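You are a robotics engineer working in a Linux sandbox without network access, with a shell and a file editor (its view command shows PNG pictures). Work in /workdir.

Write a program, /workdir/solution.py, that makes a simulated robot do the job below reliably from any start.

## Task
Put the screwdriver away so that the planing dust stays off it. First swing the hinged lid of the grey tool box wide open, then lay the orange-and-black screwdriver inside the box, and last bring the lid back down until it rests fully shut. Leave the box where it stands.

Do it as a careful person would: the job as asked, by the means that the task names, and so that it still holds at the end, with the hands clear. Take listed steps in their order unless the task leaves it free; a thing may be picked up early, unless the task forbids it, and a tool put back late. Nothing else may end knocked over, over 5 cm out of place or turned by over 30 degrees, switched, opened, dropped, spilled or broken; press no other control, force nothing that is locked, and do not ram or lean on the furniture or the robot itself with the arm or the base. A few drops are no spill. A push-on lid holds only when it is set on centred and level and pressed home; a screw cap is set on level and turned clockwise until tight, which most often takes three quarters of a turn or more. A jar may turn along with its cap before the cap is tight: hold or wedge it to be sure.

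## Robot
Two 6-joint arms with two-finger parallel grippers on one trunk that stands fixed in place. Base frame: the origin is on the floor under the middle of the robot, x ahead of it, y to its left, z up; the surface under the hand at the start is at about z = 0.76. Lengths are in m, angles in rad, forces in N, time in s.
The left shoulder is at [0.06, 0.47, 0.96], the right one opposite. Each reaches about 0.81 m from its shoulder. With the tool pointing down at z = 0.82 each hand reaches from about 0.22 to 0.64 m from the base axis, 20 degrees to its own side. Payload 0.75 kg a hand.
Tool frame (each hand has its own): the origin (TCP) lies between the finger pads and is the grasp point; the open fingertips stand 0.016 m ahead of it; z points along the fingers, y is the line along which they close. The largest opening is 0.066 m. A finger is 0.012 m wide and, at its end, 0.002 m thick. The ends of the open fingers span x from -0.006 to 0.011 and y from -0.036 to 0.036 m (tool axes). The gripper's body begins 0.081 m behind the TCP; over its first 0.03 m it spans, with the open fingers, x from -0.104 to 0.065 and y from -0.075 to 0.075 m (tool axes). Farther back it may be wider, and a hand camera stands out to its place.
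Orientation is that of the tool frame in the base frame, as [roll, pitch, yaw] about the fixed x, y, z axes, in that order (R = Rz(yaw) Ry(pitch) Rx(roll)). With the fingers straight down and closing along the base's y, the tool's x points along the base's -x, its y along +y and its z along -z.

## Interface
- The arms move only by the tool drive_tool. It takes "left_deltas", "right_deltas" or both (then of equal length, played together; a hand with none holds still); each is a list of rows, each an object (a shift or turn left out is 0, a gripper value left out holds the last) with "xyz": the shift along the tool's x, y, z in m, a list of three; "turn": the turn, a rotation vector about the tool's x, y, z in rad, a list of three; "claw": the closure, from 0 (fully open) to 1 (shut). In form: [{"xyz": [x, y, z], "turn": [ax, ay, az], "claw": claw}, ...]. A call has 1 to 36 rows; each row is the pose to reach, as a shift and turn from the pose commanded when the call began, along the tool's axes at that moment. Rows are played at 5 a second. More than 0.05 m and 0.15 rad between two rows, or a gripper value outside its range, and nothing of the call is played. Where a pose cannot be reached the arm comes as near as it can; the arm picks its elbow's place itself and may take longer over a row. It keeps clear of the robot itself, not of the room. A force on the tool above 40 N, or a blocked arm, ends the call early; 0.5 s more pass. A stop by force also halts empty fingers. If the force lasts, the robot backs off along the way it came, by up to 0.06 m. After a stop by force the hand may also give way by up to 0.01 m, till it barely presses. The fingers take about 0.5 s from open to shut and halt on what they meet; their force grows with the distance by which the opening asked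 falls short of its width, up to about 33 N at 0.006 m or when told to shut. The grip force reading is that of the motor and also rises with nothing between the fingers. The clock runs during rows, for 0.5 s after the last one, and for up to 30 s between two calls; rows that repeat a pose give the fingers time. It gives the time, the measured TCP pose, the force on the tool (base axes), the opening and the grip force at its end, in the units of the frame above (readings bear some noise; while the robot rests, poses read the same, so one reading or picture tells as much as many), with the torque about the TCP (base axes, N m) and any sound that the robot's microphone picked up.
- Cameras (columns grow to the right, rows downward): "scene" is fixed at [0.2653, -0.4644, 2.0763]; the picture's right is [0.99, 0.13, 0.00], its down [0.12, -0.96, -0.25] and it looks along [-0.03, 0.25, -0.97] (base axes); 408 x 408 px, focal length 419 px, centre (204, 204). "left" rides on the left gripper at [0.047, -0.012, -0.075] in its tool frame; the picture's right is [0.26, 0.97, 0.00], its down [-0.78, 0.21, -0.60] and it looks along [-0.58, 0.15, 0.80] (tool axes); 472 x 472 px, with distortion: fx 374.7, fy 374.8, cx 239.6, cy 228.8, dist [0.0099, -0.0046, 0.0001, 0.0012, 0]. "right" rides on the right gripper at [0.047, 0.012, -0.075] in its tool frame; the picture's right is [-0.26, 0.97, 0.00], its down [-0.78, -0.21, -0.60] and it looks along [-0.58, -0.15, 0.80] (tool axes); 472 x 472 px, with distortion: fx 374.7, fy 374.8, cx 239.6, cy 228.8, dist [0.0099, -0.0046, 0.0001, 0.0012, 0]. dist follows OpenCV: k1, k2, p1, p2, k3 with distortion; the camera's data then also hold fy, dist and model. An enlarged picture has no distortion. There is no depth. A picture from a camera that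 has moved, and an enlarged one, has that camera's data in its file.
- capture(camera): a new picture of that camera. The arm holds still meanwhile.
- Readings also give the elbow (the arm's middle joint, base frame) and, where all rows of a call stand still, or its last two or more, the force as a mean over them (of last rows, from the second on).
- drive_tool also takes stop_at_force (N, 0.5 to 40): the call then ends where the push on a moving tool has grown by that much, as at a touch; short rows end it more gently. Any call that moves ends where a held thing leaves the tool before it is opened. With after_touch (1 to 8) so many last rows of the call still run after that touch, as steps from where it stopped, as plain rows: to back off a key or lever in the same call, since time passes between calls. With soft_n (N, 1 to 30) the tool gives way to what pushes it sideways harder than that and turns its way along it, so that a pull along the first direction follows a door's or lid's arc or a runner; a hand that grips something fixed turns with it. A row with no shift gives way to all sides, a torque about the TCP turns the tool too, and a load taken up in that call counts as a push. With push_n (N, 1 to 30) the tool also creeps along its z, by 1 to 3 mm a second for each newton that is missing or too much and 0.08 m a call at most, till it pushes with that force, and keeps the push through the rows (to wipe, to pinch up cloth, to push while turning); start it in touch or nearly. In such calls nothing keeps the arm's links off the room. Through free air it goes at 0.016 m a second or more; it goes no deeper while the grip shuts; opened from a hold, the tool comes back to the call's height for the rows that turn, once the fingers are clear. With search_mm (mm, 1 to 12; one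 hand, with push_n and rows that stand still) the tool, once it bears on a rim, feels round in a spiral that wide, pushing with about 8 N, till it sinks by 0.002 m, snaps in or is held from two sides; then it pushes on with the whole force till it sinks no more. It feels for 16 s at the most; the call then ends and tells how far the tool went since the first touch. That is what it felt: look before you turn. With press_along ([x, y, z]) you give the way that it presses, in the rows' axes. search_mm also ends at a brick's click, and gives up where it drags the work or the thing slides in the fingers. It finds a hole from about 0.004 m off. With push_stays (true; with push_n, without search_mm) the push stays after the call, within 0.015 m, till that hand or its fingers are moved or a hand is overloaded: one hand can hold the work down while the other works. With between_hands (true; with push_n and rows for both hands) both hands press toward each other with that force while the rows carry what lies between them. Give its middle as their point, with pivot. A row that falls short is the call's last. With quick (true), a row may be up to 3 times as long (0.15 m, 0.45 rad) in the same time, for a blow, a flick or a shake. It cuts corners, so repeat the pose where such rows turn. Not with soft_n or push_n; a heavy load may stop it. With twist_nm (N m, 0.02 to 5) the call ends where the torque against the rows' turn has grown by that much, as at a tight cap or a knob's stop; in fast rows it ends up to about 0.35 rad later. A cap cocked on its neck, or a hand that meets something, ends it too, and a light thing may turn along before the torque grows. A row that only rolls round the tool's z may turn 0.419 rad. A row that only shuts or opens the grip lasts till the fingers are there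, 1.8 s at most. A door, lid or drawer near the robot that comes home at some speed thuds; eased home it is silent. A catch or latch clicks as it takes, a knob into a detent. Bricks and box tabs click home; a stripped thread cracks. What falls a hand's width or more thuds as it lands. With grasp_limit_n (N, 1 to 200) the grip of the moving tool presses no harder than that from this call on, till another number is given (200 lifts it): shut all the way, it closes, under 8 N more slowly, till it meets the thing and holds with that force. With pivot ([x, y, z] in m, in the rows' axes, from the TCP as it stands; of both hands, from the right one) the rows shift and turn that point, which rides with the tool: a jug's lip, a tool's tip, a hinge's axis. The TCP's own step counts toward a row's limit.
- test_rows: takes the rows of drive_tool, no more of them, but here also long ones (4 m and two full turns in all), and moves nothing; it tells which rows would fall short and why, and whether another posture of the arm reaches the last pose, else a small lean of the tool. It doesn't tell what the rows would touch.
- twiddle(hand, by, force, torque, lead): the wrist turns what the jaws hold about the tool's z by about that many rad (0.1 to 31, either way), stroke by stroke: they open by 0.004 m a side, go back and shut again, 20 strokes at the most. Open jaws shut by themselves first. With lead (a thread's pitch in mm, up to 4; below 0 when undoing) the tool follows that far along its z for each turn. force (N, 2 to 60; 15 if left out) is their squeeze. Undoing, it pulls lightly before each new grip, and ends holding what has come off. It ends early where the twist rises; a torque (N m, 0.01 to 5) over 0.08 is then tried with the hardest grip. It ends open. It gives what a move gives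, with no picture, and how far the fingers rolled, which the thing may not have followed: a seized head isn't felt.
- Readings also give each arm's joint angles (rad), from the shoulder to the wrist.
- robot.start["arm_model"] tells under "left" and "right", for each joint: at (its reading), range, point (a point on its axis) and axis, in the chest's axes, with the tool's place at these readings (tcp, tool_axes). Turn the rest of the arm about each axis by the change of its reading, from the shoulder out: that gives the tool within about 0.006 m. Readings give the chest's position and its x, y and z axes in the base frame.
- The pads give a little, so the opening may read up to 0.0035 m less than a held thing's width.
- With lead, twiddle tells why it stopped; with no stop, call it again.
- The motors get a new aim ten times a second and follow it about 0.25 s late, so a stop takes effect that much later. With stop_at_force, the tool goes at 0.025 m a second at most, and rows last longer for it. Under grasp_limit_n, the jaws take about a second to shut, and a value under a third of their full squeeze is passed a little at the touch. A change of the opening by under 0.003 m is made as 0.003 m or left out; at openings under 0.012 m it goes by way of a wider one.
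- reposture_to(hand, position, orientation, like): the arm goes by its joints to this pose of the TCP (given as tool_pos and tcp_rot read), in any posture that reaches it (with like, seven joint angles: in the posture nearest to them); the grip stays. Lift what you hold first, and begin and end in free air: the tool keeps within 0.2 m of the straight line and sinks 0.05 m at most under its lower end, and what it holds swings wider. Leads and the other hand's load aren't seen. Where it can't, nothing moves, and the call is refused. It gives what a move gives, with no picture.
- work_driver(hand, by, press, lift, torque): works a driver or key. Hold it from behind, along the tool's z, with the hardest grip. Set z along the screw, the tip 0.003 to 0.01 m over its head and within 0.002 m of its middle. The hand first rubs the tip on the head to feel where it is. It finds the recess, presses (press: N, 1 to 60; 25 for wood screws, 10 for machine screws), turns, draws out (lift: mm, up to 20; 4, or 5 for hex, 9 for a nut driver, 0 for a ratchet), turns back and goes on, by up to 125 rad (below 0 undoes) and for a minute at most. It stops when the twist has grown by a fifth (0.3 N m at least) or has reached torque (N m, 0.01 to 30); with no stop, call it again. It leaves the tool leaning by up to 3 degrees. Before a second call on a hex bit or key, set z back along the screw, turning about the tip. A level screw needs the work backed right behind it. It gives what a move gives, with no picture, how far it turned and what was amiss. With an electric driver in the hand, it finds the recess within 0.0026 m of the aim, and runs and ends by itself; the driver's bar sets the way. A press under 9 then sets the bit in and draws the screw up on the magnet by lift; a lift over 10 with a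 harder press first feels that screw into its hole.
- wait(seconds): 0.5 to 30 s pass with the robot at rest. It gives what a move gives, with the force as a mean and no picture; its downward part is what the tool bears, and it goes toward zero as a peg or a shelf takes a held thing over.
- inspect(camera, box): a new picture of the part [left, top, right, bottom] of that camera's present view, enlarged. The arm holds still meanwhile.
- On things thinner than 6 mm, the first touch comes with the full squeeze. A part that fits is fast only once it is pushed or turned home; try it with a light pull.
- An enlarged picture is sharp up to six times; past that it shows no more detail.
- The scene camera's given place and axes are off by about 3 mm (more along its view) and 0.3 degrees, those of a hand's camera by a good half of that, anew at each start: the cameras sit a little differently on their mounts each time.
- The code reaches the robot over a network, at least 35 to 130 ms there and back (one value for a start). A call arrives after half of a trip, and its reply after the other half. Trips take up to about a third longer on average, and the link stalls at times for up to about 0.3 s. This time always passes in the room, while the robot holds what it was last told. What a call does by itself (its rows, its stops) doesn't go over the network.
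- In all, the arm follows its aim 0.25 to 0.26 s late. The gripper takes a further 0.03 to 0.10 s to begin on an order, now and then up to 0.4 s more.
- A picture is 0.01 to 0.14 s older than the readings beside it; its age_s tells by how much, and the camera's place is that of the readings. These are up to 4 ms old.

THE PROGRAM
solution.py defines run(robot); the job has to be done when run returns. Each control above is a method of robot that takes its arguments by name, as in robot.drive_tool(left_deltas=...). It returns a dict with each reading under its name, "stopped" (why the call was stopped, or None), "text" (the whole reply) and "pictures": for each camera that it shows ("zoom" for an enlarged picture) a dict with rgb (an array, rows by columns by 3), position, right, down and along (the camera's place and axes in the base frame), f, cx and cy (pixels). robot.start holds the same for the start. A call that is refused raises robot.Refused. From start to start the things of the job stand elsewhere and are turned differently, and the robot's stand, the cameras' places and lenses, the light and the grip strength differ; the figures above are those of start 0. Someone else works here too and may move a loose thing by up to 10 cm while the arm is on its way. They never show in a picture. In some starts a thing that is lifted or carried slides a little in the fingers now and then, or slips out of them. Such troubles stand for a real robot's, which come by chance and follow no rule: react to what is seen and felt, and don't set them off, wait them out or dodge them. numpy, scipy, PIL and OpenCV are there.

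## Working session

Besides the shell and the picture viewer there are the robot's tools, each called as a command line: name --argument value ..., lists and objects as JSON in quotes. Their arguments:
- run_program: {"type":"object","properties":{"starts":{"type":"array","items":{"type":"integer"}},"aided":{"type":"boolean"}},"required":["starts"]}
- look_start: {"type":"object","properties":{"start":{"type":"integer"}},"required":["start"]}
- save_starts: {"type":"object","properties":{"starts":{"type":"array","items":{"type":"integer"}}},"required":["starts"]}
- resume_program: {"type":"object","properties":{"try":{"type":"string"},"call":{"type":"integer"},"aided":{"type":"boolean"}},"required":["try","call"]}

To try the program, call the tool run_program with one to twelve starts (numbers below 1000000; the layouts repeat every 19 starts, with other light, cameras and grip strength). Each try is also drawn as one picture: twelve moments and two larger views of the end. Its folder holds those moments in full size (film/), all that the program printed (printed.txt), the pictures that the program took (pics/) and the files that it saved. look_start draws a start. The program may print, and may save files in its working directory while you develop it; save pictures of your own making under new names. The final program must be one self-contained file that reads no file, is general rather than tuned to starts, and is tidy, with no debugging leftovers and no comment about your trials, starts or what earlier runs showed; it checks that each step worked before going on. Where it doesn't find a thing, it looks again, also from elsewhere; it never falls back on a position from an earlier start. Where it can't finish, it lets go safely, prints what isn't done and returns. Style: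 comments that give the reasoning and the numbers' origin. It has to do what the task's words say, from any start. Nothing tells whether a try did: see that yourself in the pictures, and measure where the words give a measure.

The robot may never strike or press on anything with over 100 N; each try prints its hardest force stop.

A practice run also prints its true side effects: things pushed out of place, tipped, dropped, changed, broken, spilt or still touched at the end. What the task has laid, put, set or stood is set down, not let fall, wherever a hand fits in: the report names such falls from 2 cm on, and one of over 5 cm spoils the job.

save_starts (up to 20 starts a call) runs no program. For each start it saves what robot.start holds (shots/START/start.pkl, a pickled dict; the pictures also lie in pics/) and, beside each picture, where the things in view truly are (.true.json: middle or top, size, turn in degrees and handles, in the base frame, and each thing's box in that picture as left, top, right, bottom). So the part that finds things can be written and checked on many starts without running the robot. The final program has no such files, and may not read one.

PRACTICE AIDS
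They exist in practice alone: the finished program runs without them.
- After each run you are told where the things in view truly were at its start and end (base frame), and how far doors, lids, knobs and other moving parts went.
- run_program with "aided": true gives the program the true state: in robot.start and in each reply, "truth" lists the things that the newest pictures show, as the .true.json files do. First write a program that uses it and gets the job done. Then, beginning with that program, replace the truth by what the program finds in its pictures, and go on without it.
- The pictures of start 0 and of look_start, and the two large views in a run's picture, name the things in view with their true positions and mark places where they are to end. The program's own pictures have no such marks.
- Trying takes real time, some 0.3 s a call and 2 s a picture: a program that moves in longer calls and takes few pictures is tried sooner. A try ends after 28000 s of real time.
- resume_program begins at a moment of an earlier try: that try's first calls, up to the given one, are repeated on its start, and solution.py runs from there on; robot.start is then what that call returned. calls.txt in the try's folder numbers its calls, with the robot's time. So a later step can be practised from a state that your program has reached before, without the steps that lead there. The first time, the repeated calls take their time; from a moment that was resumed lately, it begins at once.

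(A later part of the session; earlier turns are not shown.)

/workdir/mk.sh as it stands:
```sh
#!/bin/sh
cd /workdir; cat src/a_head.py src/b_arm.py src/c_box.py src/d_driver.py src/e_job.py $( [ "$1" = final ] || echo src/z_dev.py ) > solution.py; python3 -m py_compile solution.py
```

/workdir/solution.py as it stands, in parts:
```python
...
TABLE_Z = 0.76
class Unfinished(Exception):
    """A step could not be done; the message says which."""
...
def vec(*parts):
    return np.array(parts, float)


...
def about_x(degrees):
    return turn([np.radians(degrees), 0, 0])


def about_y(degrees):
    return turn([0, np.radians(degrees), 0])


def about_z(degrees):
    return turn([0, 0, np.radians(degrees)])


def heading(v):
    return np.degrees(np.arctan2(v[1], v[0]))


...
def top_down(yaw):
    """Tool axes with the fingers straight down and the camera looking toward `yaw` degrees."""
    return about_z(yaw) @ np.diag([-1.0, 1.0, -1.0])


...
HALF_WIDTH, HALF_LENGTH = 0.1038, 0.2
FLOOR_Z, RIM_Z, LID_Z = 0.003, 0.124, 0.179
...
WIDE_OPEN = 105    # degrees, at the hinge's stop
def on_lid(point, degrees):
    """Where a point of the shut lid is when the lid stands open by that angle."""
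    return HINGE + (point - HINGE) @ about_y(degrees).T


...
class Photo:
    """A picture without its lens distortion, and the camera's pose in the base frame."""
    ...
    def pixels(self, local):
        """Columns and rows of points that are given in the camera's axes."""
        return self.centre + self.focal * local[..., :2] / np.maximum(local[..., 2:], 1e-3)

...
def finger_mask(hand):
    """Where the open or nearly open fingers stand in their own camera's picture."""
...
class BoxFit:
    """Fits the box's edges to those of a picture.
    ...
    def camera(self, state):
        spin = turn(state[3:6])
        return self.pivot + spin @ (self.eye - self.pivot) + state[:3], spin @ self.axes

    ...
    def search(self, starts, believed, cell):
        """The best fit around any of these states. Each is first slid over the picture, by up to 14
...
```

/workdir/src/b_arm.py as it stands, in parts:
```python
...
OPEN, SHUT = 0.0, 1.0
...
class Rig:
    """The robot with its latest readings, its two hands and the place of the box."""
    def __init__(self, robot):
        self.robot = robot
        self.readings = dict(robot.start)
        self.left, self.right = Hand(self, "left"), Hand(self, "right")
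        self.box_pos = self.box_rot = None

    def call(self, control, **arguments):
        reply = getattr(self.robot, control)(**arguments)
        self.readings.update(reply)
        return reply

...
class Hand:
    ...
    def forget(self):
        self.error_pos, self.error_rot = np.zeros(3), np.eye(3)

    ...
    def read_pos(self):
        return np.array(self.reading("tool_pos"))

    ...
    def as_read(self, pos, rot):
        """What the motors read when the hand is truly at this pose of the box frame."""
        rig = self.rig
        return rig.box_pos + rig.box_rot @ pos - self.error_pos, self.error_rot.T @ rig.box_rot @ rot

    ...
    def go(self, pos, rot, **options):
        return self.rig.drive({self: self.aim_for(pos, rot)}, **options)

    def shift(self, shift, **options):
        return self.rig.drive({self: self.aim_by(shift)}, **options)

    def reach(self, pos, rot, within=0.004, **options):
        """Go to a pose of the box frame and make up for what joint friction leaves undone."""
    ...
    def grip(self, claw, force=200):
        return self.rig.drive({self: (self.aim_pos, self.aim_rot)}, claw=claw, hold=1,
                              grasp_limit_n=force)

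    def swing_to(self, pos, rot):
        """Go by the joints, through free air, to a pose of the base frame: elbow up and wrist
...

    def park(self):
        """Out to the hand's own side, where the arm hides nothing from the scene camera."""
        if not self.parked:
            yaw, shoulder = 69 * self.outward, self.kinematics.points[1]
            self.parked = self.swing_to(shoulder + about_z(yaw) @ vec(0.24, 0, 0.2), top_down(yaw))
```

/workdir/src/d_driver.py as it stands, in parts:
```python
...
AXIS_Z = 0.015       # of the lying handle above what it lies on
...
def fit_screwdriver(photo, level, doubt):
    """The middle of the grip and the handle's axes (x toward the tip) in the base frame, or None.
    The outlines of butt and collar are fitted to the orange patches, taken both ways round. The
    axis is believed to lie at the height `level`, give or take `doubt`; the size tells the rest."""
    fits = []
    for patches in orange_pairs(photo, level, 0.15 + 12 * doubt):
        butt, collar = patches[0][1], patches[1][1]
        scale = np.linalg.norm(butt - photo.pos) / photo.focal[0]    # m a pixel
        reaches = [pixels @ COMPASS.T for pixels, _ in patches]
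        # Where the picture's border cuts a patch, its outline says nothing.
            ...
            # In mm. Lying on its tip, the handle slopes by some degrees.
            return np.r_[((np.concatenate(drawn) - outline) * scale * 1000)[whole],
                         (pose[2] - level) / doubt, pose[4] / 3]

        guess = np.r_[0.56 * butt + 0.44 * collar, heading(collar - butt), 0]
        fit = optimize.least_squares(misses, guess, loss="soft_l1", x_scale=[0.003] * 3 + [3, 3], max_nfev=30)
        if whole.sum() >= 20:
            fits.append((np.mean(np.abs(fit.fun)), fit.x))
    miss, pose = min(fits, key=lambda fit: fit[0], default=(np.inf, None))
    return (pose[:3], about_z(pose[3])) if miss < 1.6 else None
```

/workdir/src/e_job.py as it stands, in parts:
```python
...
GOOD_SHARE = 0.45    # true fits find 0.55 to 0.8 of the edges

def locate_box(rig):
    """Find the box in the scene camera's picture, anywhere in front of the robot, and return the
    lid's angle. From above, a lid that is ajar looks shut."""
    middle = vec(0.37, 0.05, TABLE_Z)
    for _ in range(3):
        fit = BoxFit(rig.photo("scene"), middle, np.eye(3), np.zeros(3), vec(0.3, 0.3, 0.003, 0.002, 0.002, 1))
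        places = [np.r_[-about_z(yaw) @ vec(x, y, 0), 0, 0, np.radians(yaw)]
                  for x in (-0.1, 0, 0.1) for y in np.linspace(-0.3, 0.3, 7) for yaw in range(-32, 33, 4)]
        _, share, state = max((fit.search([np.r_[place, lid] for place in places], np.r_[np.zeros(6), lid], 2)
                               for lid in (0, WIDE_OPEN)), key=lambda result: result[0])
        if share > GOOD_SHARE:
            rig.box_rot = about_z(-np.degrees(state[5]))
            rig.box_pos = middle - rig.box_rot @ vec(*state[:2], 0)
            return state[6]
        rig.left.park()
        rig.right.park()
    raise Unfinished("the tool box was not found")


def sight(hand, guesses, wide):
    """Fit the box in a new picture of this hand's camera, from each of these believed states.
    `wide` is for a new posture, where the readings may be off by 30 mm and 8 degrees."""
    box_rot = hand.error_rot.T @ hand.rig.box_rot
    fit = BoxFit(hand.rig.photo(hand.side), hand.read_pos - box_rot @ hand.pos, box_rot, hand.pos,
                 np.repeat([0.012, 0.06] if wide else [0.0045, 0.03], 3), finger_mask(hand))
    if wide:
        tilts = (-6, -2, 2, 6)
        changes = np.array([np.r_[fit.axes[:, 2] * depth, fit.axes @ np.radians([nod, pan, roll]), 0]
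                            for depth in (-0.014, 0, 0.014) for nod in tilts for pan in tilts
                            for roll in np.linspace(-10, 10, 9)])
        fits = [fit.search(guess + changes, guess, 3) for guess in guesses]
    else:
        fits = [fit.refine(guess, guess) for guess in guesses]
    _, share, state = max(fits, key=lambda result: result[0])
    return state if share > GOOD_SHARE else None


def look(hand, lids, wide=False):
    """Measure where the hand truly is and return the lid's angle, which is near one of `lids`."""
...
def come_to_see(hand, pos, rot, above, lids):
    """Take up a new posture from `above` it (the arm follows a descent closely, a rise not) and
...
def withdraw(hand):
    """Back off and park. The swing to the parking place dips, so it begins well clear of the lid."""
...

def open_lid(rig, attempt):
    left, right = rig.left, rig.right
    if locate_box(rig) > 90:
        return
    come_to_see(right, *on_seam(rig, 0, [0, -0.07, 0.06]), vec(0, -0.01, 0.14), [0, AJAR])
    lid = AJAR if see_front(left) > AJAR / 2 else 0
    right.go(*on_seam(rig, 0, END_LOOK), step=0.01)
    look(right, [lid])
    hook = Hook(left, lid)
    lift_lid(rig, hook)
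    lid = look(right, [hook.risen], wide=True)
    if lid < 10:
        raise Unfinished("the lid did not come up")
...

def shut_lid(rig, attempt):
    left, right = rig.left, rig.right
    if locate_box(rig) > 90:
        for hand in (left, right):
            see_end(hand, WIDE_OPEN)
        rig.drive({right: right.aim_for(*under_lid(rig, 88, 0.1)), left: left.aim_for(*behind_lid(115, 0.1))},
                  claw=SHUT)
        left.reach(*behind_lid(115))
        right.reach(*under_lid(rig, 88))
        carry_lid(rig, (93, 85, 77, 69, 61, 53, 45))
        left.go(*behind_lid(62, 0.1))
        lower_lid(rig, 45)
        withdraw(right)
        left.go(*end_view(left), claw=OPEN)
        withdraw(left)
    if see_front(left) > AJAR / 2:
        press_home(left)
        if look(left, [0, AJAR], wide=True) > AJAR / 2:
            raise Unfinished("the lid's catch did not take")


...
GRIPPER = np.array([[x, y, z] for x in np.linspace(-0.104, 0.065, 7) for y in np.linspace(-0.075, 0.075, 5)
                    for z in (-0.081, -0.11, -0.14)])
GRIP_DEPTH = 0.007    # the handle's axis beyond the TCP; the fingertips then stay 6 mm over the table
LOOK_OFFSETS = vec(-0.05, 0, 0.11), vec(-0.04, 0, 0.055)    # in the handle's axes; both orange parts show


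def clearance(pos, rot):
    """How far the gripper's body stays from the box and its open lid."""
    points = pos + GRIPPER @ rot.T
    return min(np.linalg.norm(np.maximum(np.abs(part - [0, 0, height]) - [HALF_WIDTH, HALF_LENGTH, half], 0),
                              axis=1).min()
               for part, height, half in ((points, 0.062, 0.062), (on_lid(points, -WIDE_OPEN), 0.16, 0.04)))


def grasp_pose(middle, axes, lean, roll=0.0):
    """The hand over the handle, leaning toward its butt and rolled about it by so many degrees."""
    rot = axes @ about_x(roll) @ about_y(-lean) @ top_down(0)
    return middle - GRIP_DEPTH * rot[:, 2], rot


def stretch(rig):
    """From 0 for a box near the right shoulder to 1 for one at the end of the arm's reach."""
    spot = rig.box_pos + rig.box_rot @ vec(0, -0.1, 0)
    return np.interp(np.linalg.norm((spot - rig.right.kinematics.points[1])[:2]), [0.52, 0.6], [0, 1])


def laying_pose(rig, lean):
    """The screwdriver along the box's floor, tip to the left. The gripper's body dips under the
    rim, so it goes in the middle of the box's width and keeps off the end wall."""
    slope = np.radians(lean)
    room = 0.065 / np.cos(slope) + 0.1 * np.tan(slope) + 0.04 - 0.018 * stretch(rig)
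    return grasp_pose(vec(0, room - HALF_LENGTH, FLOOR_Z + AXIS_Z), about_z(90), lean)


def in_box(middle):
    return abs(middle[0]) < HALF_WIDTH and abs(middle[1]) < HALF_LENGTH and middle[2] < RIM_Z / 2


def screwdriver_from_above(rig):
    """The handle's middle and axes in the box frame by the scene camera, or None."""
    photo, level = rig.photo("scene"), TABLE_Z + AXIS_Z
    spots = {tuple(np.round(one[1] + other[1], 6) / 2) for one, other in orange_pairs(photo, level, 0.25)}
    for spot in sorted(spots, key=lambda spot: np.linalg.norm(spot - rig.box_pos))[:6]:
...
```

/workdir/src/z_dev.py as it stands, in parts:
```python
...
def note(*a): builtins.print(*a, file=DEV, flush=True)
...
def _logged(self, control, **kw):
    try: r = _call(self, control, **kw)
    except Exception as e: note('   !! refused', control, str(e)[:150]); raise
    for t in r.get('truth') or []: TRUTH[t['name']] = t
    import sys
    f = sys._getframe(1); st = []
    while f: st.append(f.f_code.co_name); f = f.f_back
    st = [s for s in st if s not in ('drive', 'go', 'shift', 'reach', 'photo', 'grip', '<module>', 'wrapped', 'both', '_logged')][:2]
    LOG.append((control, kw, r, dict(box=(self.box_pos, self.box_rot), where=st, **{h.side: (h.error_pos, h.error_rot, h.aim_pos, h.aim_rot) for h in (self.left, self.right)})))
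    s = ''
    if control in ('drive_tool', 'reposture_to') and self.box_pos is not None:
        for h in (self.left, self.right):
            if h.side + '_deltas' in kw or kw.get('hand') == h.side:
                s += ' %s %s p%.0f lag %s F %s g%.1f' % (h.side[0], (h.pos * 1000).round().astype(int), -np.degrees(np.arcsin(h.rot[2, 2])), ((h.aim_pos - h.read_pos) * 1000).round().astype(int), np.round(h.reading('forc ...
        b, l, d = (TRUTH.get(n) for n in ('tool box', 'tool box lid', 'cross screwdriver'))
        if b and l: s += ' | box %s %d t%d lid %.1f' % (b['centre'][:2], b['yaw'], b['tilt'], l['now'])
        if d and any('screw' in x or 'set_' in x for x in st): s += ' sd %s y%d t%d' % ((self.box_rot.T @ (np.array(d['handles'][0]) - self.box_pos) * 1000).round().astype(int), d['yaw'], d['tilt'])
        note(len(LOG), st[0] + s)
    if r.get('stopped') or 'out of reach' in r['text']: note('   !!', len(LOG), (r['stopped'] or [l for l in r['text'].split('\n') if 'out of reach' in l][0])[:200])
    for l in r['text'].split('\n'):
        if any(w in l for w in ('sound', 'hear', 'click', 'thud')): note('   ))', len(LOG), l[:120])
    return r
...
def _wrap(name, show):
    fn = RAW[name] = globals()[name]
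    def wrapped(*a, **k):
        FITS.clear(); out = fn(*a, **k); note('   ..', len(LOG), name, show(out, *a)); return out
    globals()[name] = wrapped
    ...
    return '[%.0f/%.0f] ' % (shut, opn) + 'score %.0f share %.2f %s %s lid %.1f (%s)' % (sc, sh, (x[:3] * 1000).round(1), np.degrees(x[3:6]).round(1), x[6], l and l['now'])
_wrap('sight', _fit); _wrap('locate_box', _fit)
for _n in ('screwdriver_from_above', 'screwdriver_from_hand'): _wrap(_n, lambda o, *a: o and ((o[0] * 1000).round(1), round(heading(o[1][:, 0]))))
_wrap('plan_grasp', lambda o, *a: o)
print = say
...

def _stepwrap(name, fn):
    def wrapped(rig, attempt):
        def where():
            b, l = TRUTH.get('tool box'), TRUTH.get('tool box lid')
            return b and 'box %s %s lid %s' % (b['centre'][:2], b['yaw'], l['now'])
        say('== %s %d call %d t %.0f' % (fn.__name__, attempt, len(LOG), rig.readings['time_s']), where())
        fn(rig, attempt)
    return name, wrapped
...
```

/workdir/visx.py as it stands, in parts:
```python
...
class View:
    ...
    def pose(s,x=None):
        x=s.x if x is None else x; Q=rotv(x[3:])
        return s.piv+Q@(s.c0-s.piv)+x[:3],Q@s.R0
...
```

```bash
cd /workdir
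python3 - <<'EOF'
s=open('src/b_arm.py').read()
a=s.index('    def park(self):')
s=s[:a]+'''    def hover(self, yaw):
        """High over the table in that direction from the shoulder, the camera looking the same way."""
        self.forget()
        return self.swing_to(self.kinematics.points[1] + about_z(yaw) @ vec(0.24, 0, 0.2), top_down(yaw))

    def park(self):
        """Out to the hand's own side, where the arm hides least from the scene camera."""
        if not self.parked:
            self.parked = self.hover(69 * self.outward)


'''
open('src/b_arm.py','w').write(s)

s=open('src/e_job.py').read()
a=s.index('def locate_box(rig):'); b=s.index('def sight(')
s=s[:a]+'''def box_in_photo(photo, doubt, hidden=False):
    """The box's place, its axes and the lid's angle, searched for all over the table; or None.
    The camera's height may be off by `doubt`. From above, a lid that is ajar looks shut."""
    middle = vec(0.37, 0.05, TABLE_Z)
    fit = BoxFit(photo, middle, np.eye(3), np.zeros(3), vec(0.3, 0.3, doubt, doubt, doubt, 1), hidden)
    cell = 2 if photo.focal[0] < 520 * np.linalg.norm(photo.pos - middle) else 3
    places = [np.r_[-about_z(yaw) @ vec(x, y, 0), 0, 0, np.radians(yaw)]
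              for x in np.linspace(-0.12, 0.12, 4) for y in np.linspace(-0.28, 0.28, 8)
              for yaw in range(-32, 33, 4)]
    _, share, state = max((fit.search([np.r_[place, lid] for place in places], np.r_[np.zeros(6), lid], cell)
                           for lid in (0, WIDE_OPEN)), key=lambda result: result[1])
    if share < GOOD_SHARE:
        return None
    rot = about_z(-np.degrees(state[5]))
    return middle - rot @ vec(*state[:2], 0), rot, state[6]


def locate_box(rig):
    """Find the box by the scene camera, or else by a hand's, and return the lid's angle."""
    rig.left.park()
    rig.right.park()
    found = box_in_photo(rig.photo("scene"), 0.002)
    for hand in (rig.left, rig.right):
        if not found:
            hand.hover(-50 * hand.outward)
            hand.grip(OPEN)
            found = box_in_photo(rig.photo(hand.side), 0.03, finger_mask(hand))
            hand.park()
    if not found:
        raise Unfinished("the tool box was not found")
    rig.box_pos, rig.box_rot, lid = found
    return lid


'''+s[b:]
s=s.replace('''def open_lid(rig, attempt):
    left, right = rig.left, rig.right
    if locate_box(rig) > 90:
        return
''','''def open_lid(rig):
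    left, right = rig.left, rig.right
''')
s=s.replace('''def shut_lid(rig, attempt):
    left, right = rig.left, rig.right
    if locate_box(rig) > 90:
''','''def shut_lid(rig, lid):
    left, right = rig.left, rig.right
    if lid > 90:
''')
a=s.index('GRIP_DEPTH = '); 
s=s[:a]+'''GRIP_DEPTH = 0.007    # the handle's axis beyond the TCP; the fingertips then stay 6 mm over the table
# From these places, in the handle's axes, both orange parts show between the fingers.
LOOK_OFFSETS = vec(-0.1, 0, 0.2), vec(-0.05, 0, 0.11), vec(-0.04, 0, 0.055)
CARRY_Z = 0.22        # the shaft clears the rim even when it droops by 35 degrees


def over_box(point):
    return abs(point[0]) < HALF_WIDTH and abs(point[1]) < HALF_LENGTH


def clearance(pos, rot):
    """How far the gripper's body stays from the open lid and the walls, on the TCP's side of them."""
    points = pos + GRIPPER @ rot.T
    aside = (np.abs(points[:, :2]) - [HALF_WIDTH, HALF_LENGTH]).max(1) * (-1 if over_box(pos) else 1)
    lid = (np.abs(on_lid(points, -WIDE_OPEN) - [0, 0, 0.16]) - [HALF_WIDTH, HALF_LENGTH, 0.04]).max(1)
    return min(np.maximum(aside, points[:, 2] - RIM_Z).min(), lid.min())


def grasp_pose(middle, yaw, lean, roll=0.0):
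    """The hand over the handle, leaning toward its butt and rolled about it by so many degrees."""
    rot = about_z(yaw) @ about_x(roll) @ about_y(-lean) @ top_down(0)
    return middle - GRIP_DEPTH * rot[:, 2], rot


def stretch(rig):
    """From 0 for a box near the right shoulder to 1 for one at the end of the arm's reach."""
    spot = rig.box_pos + rig.box_rot @ vec(0, -0.1, 0)
    return np.interp(np.linalg.norm((spot - rig.right.kinematics.points[1])[:2]), [0.52, 0.6], [0, 1])


def laying_pose(rig, lean):
    """The screwdriver along the box's floor, tip to the left. The gripper's body dips under the
    rim, so it goes in the middle of the box's width and keeps off the end wall."""
    slope = np.radians(lean)
    room = 0.065 / np.cos(slope) + 0.1 * np.tan(slope) + 0.04 - 0.018 * stretch(rig)
    return grasp_pose(vec(0, room - HALF_LENGTH, FLOOR_Z + AXIS_Z), 90, lean)


def screwdriver_from_above(rig):
    """The handle's middle and yaw in the box frame by the scene camera, or None. Its orange parts
    are only a few pixels wide, so the table is searched in enlarged squares of half a metre."""
    photo = rig.photo("scene")
    for y in (-0.4, -0.1, -0.65, 0.2, 0.5):
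        local = (rig.box_pos + [0, y, 0] - photo.pos) @ photo.rot
        half = min(0.25 * photo.focal[0] / local[2], min(photo.rgb.shape[:2]) / 2)
        middle = np.clip(photo.pixels(local), half, np.subtract(photo.rgb.shape[1::-1], half))
        square = np.r_[middle - half, middle + half].astype(int).tolist()
        zoom = Photo(rig.call("inspect", camera="scene", box=square)["pictures"]["zoom"])
        found = fit_screwdriver(zoom, TABLE_Z + AXIS_Z, 0.002)
        if found:
            return rig.box_rot.T @ (found[0] - rig.box_pos), heading(rig.box_rot.T @ found[1])
    return None


def screwdriver_from_hand(hand):
    """The same by a hand's camera, as that hand must go to meet it."""
    doubt = 0.01 + 0.05 * hand.pos[2]    # the camera's tilt is uncertain, too
    found = fit_screwdriver(hand.rig.photo(hand.side), TABLE_Z + AXIS_Z - hand.error_pos[2], doubt)
    if not found:
        return None
    to_box = hand.rig.box_rot.T @ hand.error_rot
    return hand.pos + to_box @ (found[0] - hand.read_pos), heading(to_box @ found[1])


def screwdriver_from_around(rig):
    """The same from several sides, for when the box or its lid hides it from the scene camera."""
    hand = rig.right
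    for yaw in (15, 45, -15):
        hand.hover(yaw)
        hand.grip(OPEN)
        found = screwdriver_from_hand(hand)
        if found:
            return found
    hand.park()
    return None


def wrist_yaw(rig, middle, yaw, near=None):
    """The handle's yaw, counted so that the wrist can follow, which turns 175 degrees either way
    from the arm's own heading. Beyond that the closing jaws turn the handle."""
    arm = heading(middle - rig.box_rot.T @ (rig.right.kinematics.points[1] - rig.box_pos))
    near = arm if near is None else near
    return np.clip(near + (yaw - near + 180) % 360 - 180, arm - 168, arm + 168)


def plan_grasp(rig, middle, yaw):
    """The lean and roll that keep the gripper off the box. A far box asks for a lean, too."""
    def cost(tilt):
        room = clearance(*grasp_pose(middle, yaw, *tilt))
        return 2000 * max(0.03 - room, 0) + abs(tilt[0] - 15 * stretch(rig)) + 1.2 * abs(tilt[1])

    return min(((lean, roll) for lean in range(-15, 19, 3) for roll in range(-15, 16, 3)), key=cost)


def close_in(rig, middle, yaw):
    """Come down over the handle, looking again at each height, as someone may have moved it.
    Returns its middle and yaw and the hand's lean and roll."""
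    hand = rig.right
    hand.forget()
    yaw = wrist_yaw(rig, middle, yaw)
    tilt = plan_grasp(rig, middle, yaw)
    pos, rot = grasp_pose(middle, yaw, *tilt)
    hand.swing_to(*hand.as_read(pos + [0, 0, 0.24], rot))
    for offset in LOOK_OFFSETS:
        for _ in range(3):
            hand.go(pos + about_z(yaw) @ offset, rot, claw=OPEN)
            found = screwdriver_from_hand(hand)
            if not found and offset is not LOOK_OFFSETS[-1]:
                break
            if not found or abs(wrist_yaw(rig, *found, yaw) - yaw) > 100:
                raise Unfinished("the screwdriver is not where it was seen")
            moved, middle, yaw = np.linalg.norm(found[0] - middle), found[0], wrist_yaw(rig, *found, yaw)
            if moved > 0.035:
                tilt = plan_grasp(rig, middle, yaw)
            pos, rot = grasp_pose(middle, yaw, *tilt)
            if moved < 0.02 + 0.1 * offset[2]:
                break
    return middle, yaw, tilt


def straddle(hand, pos, rot):
    """Bring the jaws down on both sides of the handle. At 54 mm they leave it 10 mm a side and keep
    off what lies next to it. A command 12 mm under the hand means that it rests on something."""
    hand.reach(pos - 0.055 * rot[:, 2], rot, claw=0.18)
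    for height in (0.03, 0.015, 0, 0, 0):
        hand.go(pos - height * rot[:, 2], rot, step=0.006)
        if hand.pos[2] < pos[2] + 0.003 or hand.aim_pos[2] < hand.read_pos[2] - 0.012:
            break
    if hand.pos[2] > pos[2] + 0.008:
        raise Unfinished("the fingers met something above the screwdriver")


def carry_into_box(rig, yaw, lean):
    """Turn beside the box, where the shaft sweeps clear of the lid and the robot, and go in."""
    hand = rig.right
    pos, rot = laying_pose(rig, lean)
    first = yaw + np.clip(90 - yaw, -40, 40)
    route = [(hand.pos + [0, 0, 0.06], hand.rot), (vec(*hand.pos[:2], CARRY_Z), hand.rot)]
    route += [(vec(-0.04, -0.33, CARRY_Z), about_z(angle - 90) @ rot)
              for angle in np.linspace(first, 90, int(abs(90 - first) / 120) + 2)]
    route += [(vec(*pos[:2], 0.18), rot), (vec(*pos[:2], 0.15), rot)]
    for waypoint in route:
        check_hold(hand)
        hand.go(*waypoint, step=0.02)
    check_hold(hand)
    if np.linalg.norm((hand.pos - pos)[:2]) > 0.015:
        raise Unfinished("the hand did not get over the middle of the box")
    return pos, rot


def check_hold(hand):
    if not 0.018 < hand.gap < 0.042:    # the handle is 24 to 34 mm thick
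        raise Unfinished("the fingers have no hold of the screwdriver's handle")


def set_down(hand, pos, rot):
    """Lower the screwdriver until it bears on what is under it, let go and lift the hand off."""
    for height in (0.06, 0.03, 0.012):
        hand.go(pos + [0, 0, height], rot, step=0.012)
    for _ in range(8):
        height = hand.pos[2]
        if not hand.shift([0, 0, -0.005], step=0.003) or hand.pos[2] > height - 0.002:
            break
    hand.grip(0.2)
    hand.go(pos + [0, 0, 0.11], rot, step=0.015)


def stow_screwdriver(rig, attempt):
    hand = rig.right
    # The handle will block the camera, so the hand's error over the box is measured beforehand.
    pos, rot = laying_pose(rig, 15 * stretch(rig))
    come_to_see(hand, vec(0, -0.2, 0.24), rot, vec(-0.02, -0.13, 0.06), [WIDE_OPEN])
    hand.go(pos + [0, -0.04, 0.17], rot)
    look(hand, [WIDE_OPEN])
    error = hand.error_pos, hand.error_rot
    withdraw(hand)
    # After a failure the other camera has the first word.
    finders = (screwdriver_from_above, screwdriver_from_around)[::-1 if attempt % 2 else 1]
    found = finders[0](rig) or finders[1](rig)
    if not found:
        raise Unfinished("the screwdriver was not found")
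    middle, yaw, tilt = close_in(rig, *found)
    grasp = grasp_pose(middle, yaw, *tilt)
    if over_box(middle) and (rig.laid or clearance(*grasp) < 0.008):
        return    # it lies in the box, and if it fell there, no hand fits in to lay it anew
    straddle(hand, *grasp)
    hand.grip(SHUT)
    hand.error_pos, hand.error_rot = error
    grasp = hand.pos, hand.rot
    try:
        pos, rot = carry_into_box(rig, yaw, tilt[0])
    except Unfinished:
        if hand.gap > 0.003:    # whatever the jaws still hold goes back to where it lay
            hand.go(vec(*grasp[0][:2], max(hand.pos[2], grasp[0][2])), grasp[1], step=0.02)
            set_down(hand, *grasp)
        raise
    set_down(hand, pos, rot)
    rig.laid = True
    hand.go(pos + [0, -0.04, 0.14], rot, claw=OPEN)
    found = screwdriver_from_hand(hand)
    if not (found and over_box(found[0]) and found[0][2] < RIM_Z / 2):
        raise Unfinished("the screwdriver was not seen to lie in the box")


# ---------------------------------------------------------------- the job

STEPS = OPEN_LID, STOW, SHUT_LID = "open the lid", "lay the screwdriver in the box", "shut the lid"
ATTEMPTS = 5


def run(robot):
    """Each step starts with a look at how things stand and ends with both hands parked, so a step
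    that fails can simply be begun again."""
    rig = Rig(robot)
    step, failures = OPEN_LID, dict.fromkeys(STEPS, 0)
    while step and failures[step] < ATTEMPTS:
        try:
            lid = locate_box(rig)
            if step == OPEN_LID:
                if lid < 90:
                    open_lid(rig)
                step = STOW
            elif step == STOW:
                if lid < 90:
                    step = OPEN_LID
                    raise Unfinished("the lid did not stay open")
                stow_screwdriver(rig, failures[step])
                step = SHUT_LID
            else:
                shut_lid(rig, lid)
                step = None
        except (Unfinished, robot.Refused) as trouble:
            print(f"Trying to {step}: {trouble}.")
            failures[step] += 1
        withdraw(rig.right)
        withdraw(rig.left)
    if step:
        print("Not done:", "; ".join(STEPS[STEPS.index(step):]) + ".")
    else:
        print("The screwdriver lies in the tool box and the lid is shut.")
'''
open('src/e_job.py','w').write(s)

s=open('src/b_arm.py').read()
s=s.replace("        self.box_pos = self.box_rot = None\n","        self.box_pos = self.box_rot = None\n        self.laid = False    # whether the screwdriver has been set down in the box\n")
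open('src/b_arm.py','w').write(s)
s=open('src/d_driver.py').read()
s=s.replace("return (pose[:3], about_z(pose[3])) if","return (pose[:3], about_z(pose[3])[:, 0]) if").replace("The middle of the grip and the handle's axes (x toward the tip) in the base frame, or None.","The middle of the grip and the direction of the tip in the base frame, or None.")
s=s.replace("    miss, pose = min(fits,","    miss, pose = min(fits,")
open('src/d_driver.py','w').write(s)
s=open('src/z_dev.py').read()
a=s.index('def _stepwrap')
s=s[:a]+'''def _stepwrap(name):
    fn = globals()[name]
    def wrapped(rig, *a):
        b, l = TRUTH.get('tool box'), TRUTH.get('tool box lid')
        note('== %s call %d t %.0f' % (name, len(LOG), rig.readings['time_s']), b and 'box %s %s lid %s' % (b['centre'][:2], b['yaw'], l['now']))
        return fn(rig, *a)
    globals()[name] = wrapped
for _n in ('open_lid', 'stow_screwdriver', 'shut_lid'): _stepwrap(_n)
'''
s=s.replace("round(heading(o[1][:, 0]))","round(o[1])").replace("_wrap('locate_box', _fit)","_wrap('box_in_photo', lambda o, *a: ' '.join('%.0f/%.2f' % max([f[:2] for f in FITS if (f[2][6] > 50) == k]) for k in (False, True)) + ' ' + str(o and (o[0][:2], round(heading(o[1][:, 0]), 1), round(o[2]))))")
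s=s.replace("any('screw' in x or 'set_' in x for x in st)","any('screw' in x or 'set_' in x or 'close_in' in x for x in st)")
open('src/z_dev.py','w').write(s)
EOF
./mk.sh; cat > exp27.py <<'EOF'

def _run(robot):
    rig = Rig(robot); hand = rig.right
    locate_box(rig); d = TRUTH.get('cross screwdriver')
    def err(f):
        d = TRUTH.get('cross screwdriver')
        if not f or not d: return f and 'found, no truth'
        return ((rig.box_pos + rig.box_rot @ f[0] - d['handles'][0]) * 1000).round(), round((f[1] + heading(rig.box_rot[:, 0]) - d['yaw'] + 180) % 360 - 180)
    n = len(LOG); f = screwdriver_from_above(rig); out = ['above', len(LOG) - n, err(f)]
    for yaw in (15, 45):
        hand.hover(yaw); out += [yaw, err(screwdriver_from_hand(hand))]
    for h in (rig.right, rig.left):
        h.hover(-50 * h.outward); f = box_in_photo(rig.photo(h.side), 0.03, finger_mask(h))
        out += [h.side, f and (((f[0] - rig.box_pos) * 1000).round(), round(heading(f[1][:, 0]) - heading(rig.box_rot[:, 0])), round(f[2]))]; h.park()
    note('RES', *out)
EOF
cat exp27.py >> solution.py
```

```text
(no output)
```

run_program --starts '[102,106,108,109,114,115,119,121,127,130,131,136]' --aided true

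```text
start 102: the program ran to its end; ended at 33 s after 15 calls; force stops 0; side effects: none; picture: runs/052_start102/film.png
truly, at the start (base frame, m): tool box lid middle [0.364, -0.048, 0.927], turned to -0.0 degrees (shut 0.0, open 105.0); cross screwdriver middle [0.369, -0.394, 0.775], turned -123.0 degrees; tool box middle [0.365, -0.048, 0.821], turned -79.0 degrees
truly, at the end (base frame, m): tool box lid middle [0.364, -0.048, 0.927], turned to -0.0 degrees (shut 0.0, open 105.0); cross screwdriver middle [0.369, -0.394, 0.775], turned -123.0 degrees; tool box middle [0.365, -0.048, 0.821], turned -79.0 degrees
truly, parts that move: tool box lid turns from 0 (shut) to 105 (open) degrees: -0 at the start, -0 to -0 on the way, -0 at the end

start 106: the program ran to its end; ended at 32 s after 15 calls; force stops 0; side effects: none; picture: runs/052_start106/film.png
truly, at the start (base frame, m): tool box lid middle [0.39, 0.001, 0.927], turned to -0.0 degrees (shut 0.0, open 105.0); cross screwdriver middle [0.367, -0.338, 0.775], turned 148.0 degrees; tool box middle [0.391, 0.001, 0.821], turned -86.0 degrees
truly, at the end (base frame, m): tool box lid middle [0.39, 0.001, 0.927], turned to -0.0 degrees (shut 0.0, open 105.0); cross screwdriver middle [0.367, -0.338, 0.775], turned 148.0 degrees; tool box middle [0.391, 0.001, 0.821], turned -86.0 degrees
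truly, parts that move: tool box lid turns from 0 (shut) to 105 (open) degrees: -0 at the start, -0 to -0 on the way, -0 at the end

start 108: the program ran to its end; ended at 31 s after 15 calls; force stops 0; side effects: none; picture: runs/052_start108/film.png
truly, at the start (base frame, m): tool box lid middle [0.372, 0.025, 0.927], turned to -0.0 degrees (shut 0.0, open 105.0); cross screwdriver middle [0.307, -0.29, 0.775], turned 64.0 degrees; tool box middle [0.373, 0.025, 0.821], turned -90.0 degrees
truly, at the end (base frame, m): tool box lid middle [0.372, 0.025, 0.927], turned to -0.0 degrees (shut 0.0, open 105.0); cross screwdriver middle [0.307, -0.29, 0.775], turned 64.0 degrees; tool box middle [0.373, 0.025, 0.821], turned -90.0 degrees
truly, parts that move: tool box lid turns from 0 (shut) to 105 (open) degrees: -0 at the start, -0 to -0 on the way, -0 at the end

start 109: the program ran to its end; ended at 32 s after 15 calls; force stops 0; side effects: none; picture: runs/052_start109/film.png
truly, at the start (base frame, m): tool box lid middle [0.365, 0.0, 0.927], turned to -0.0 degrees (shut 0.0, open 105.0); cross screwdriver middle [0.409, -0.368, 0.775], turned 81.0 degrees; tool box middle [0.366, 0.0, 0.821], turned -81.0 degrees
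truly, at the end (base frame, m): tool box lid middle [0.365, 0.0, 0.927], turned to -0.0 degrees (shut 0.0, open 105.0); cross screwdriver middle [0.409, -0.368, 0.775], turned 81.0 degrees; tool box middle [0.366, 0.0, 0.821], turned -81.0 degrees
truly, parts that move: tool box lid turns from 0 (shut) to 105 (open) degrees: -0 at the start, -0 to -0 on the way, -0 at the end

start 114: the program ran to its end; ended at 31 s after 15 calls; force stops 0; side effects: none; picture: runs/052_start114/film.png
truly, at the start (base frame, m): tool box lid middle [0.334, 0.026, 0.927], turned to -0.0 degrees (shut 0.0, open 105.0); cross screwdriver middle [0.409, -0.5, 0.775], turned -123.0 degrees; tool box middle [0.335, 0.026, 0.821], turned -100.0 degrees
truly, at the end (base frame, m): tool box lid middle [0.334, 0.026, 0.927], turned to -0.0 degrees (shut 0.0, open 105.0); cross screwdriver middle [0.409, -0.5, 0.775], turned -123.0 degrees; tool box middle [0.335, 0.026, 0.821], turned -100.0 degrees
truly, parts that move: tool box lid turns from 0 (shut) to 105 (open) degrees: -0 at the start, -0 to -0 on the way, -0 at the end

start 115: the program ran to its end; ended at 31 s after 15 calls; force stops 0; side effects: none; picture: runs/052_start115/film.png
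truly, at the start (base frame, m): tool box lid middle [0.332, 0.064, 0.927], turned to -0.0 degrees (shut 0.0, open 105.0); cross screwdriver middle [0.373, -0.444, 0.775], turned -98.0 degrees; tool box middle [0.333, 0.064, 0.821], turned -81.0 degrees
truly, at the end (base frame, m): tool box lid middle [0.332, 0.064, 0.927], turned to -0.0 degrees (shut 0.0, open 105.0); cross screwdriver middle [0.373, -0.444, 0.775], turned -98.0 degrees; tool box middle [0.333, 0.064, 0.821], turned -81.0 degrees
truly, parts that move: tool box lid turns from 0 (shut) to 105 (open) degrees: -0 at the start, -0 to -0 on the way, -0 at the end

start 119: the program ran to its end; ended at 32 s after 15 calls; force stops 0; side effects: none; picture: runs/052_start119/film.png
truly, at the start (base frame, m): tool box lid middle [0.369, 0.016, 0.927], turned to -0.0 degrees (shut 0.0, open 105.0); cross screwdriver middle [0.372, -0.476, 0.775], turned 117.0 degrees; tool box middle [0.37, 0.016, 0.821], turned -91.0 degrees
truly, at the end (base frame, m): tool box lid middle [0.369, 0.016, 0.927], turned to -0.0 degrees (shut 0.0, open 105.0); cross screwdriver middle [0.372, -0.476, 0.775], turned 117.0 degrees; tool box middle [0.37, 0.016, 0.821], turned -91.0 degrees
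truly, parts that move: tool box lid turns from 0 (shut) to 105 (open) degrees: -0 at the start, -0 to -0 on the way, -0 at the end

start 121: the program ran to its end; ended at 32 s after 15 calls; force stops 0; side effects: none; picture: runs/052_start121/film.png
truly, at the start (base frame, m): tool box lid middle [0.364, -0.048, 0.927], turned to -0.0 degrees (shut 0.0, open 105.0); cross screwdriver middle [0.369, -0.394, 0.775], turned -123.0 degrees; tool box middle [0.365, -0.048, 0.821], turned -79.0 degrees
truly, at the end (base frame, m): tool box lid middle [0.364, -0.048, 0.927], turned to -0.0 degrees (shut 0.0, open 105.0); cross screwdriver middle [0.369, -0.394, 0.775], turned -123.0 degrees; tool box middle [0.365, -0.048, 0.821], turned -79.0 degrees
truly, parts that move: tool box lid turns from 0 (shut) to 105 (open) degrees: -0 at the start, -0 to -0 on the way, -0 at the end

start 127: the program ran to its end; ended at 31 s after 15 calls; force stops 0; side effects: none; picture: runs/052_start127/film.png
truly, at the start (base frame, m): tool box lid middle [0.372, 0.025, 0.927], turned to -0.0 degrees (shut 0.0, open 105.0); cross screwdriver middle [0.307, -0.29, 0.775], turned 64.0 degrees; tool box middle [0.373, 0.025, 0.821], turned -90.0 degrees
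truly, at the end (base frame, m): tool box lid middle [0.372, 0.025, 0.927], turned to -0.0 degrees (shut 0.0, open 105.0); cross screwdriver middle [0.307, -0.29, 0.775], turned 64.0 degrees; tool box middle [0.373, 0.025, 0.821], turned -90.0 degrees
truly, parts that move: tool box lid turns from 0 (shut) to 105 (open) degrees: -0 at the start, -0 to -0 on the way, -0 at the end

start 130: the program ran to its end; ended at 30 s after 15 calls; force stops 0; side effects: none; picture: runs/052_start130/film.png
truly, at the start (base frame, m): tool box lid middle [0.372, 0.025, 0.927], turned to -0.0 degrees (shut 0.0, open 105.0); cross screwdriver middle [0.326, -0.273, 0.775], turned 152.0 degrees; tool box middle [0.373, 0.025, 0.821], turned -90.0 degrees
truly, at the end (base frame, m): tool box lid middle [0.372, 0.025, 0.927], turned to -0.0 degrees (shut 0.0, open 105.0); cross screwdriver middle [0.326, -0.273, 0.775], turned 152.0 degrees; tool box middle [0.373, 0.025, 0.821], turned -90.0 degrees
truly, parts that move: tool box lid turns from 0 (shut) to 105 (open) degrees: -0 at the start, -0 to -0 on the way, -0 at the end

start 131: the program ran to its end; ended at 32 s after 15 calls; force stops 0; side effects: none; picture: runs/052_start131/film.png
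truly, at the start (base frame, m): tool box lid middle [0.424, -0.012, 0.927], turned to -0.0 degrees (shut 0.0, open 105.0); cross screwdriver middle [0.477, -0.363, 0.768], turned -157.0 degrees; tool box middle [0.425, -0.012, 0.821], turned -92.0 degrees
truly, at the end (base frame, m): tool box lid middle [0.424, -0.012, 0.927], turned to -0.0 degrees (shut 0.0, open 105.0); cross screwdriver middle [0.477, -0.363, 0.768], turned -157.0 degrees; tool box middle [0.425, -0.012, 0.821], turned -92.0 degrees
truly, parts that move: tool box lid turns from 0 (shut) to 105 (open) degrees: -0 at the start, -0 to -0 on the way, -0 at the end

start 136: the program ran to its end; ended at 34 s after 15 calls; force stops 0; side effects: none; picture: runs/052_start136/film.png
truly, at the start (base frame, m): tool box lid middle [0.378, 0.034, 0.927], turned to -0.0 degrees (shut 0.0, open 105.0); cross screwdriver middle [0.335, -0.326, 0.775], turned -46.0 degrees; tool box middle [0.379, 0.034, 0.821], turned -88.0 degrees
truly, at the end (base frame, m): tool box lid middle [0.378, 0.034, 0.927], turned to -0.0 degrees (shut 0.0, open 105.0); cross screwdriver middle [0.335, -0.326, 0.775], turned -46.0 degrees; tool box middle [0.379, 0.034, 0.821], turned -88.0 degrees
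truly, parts that move: tool box lid turns from 0 (shut) to 105 (open) degrees: -0 at the start, -0 to -0 on the way, -0 at the end
```

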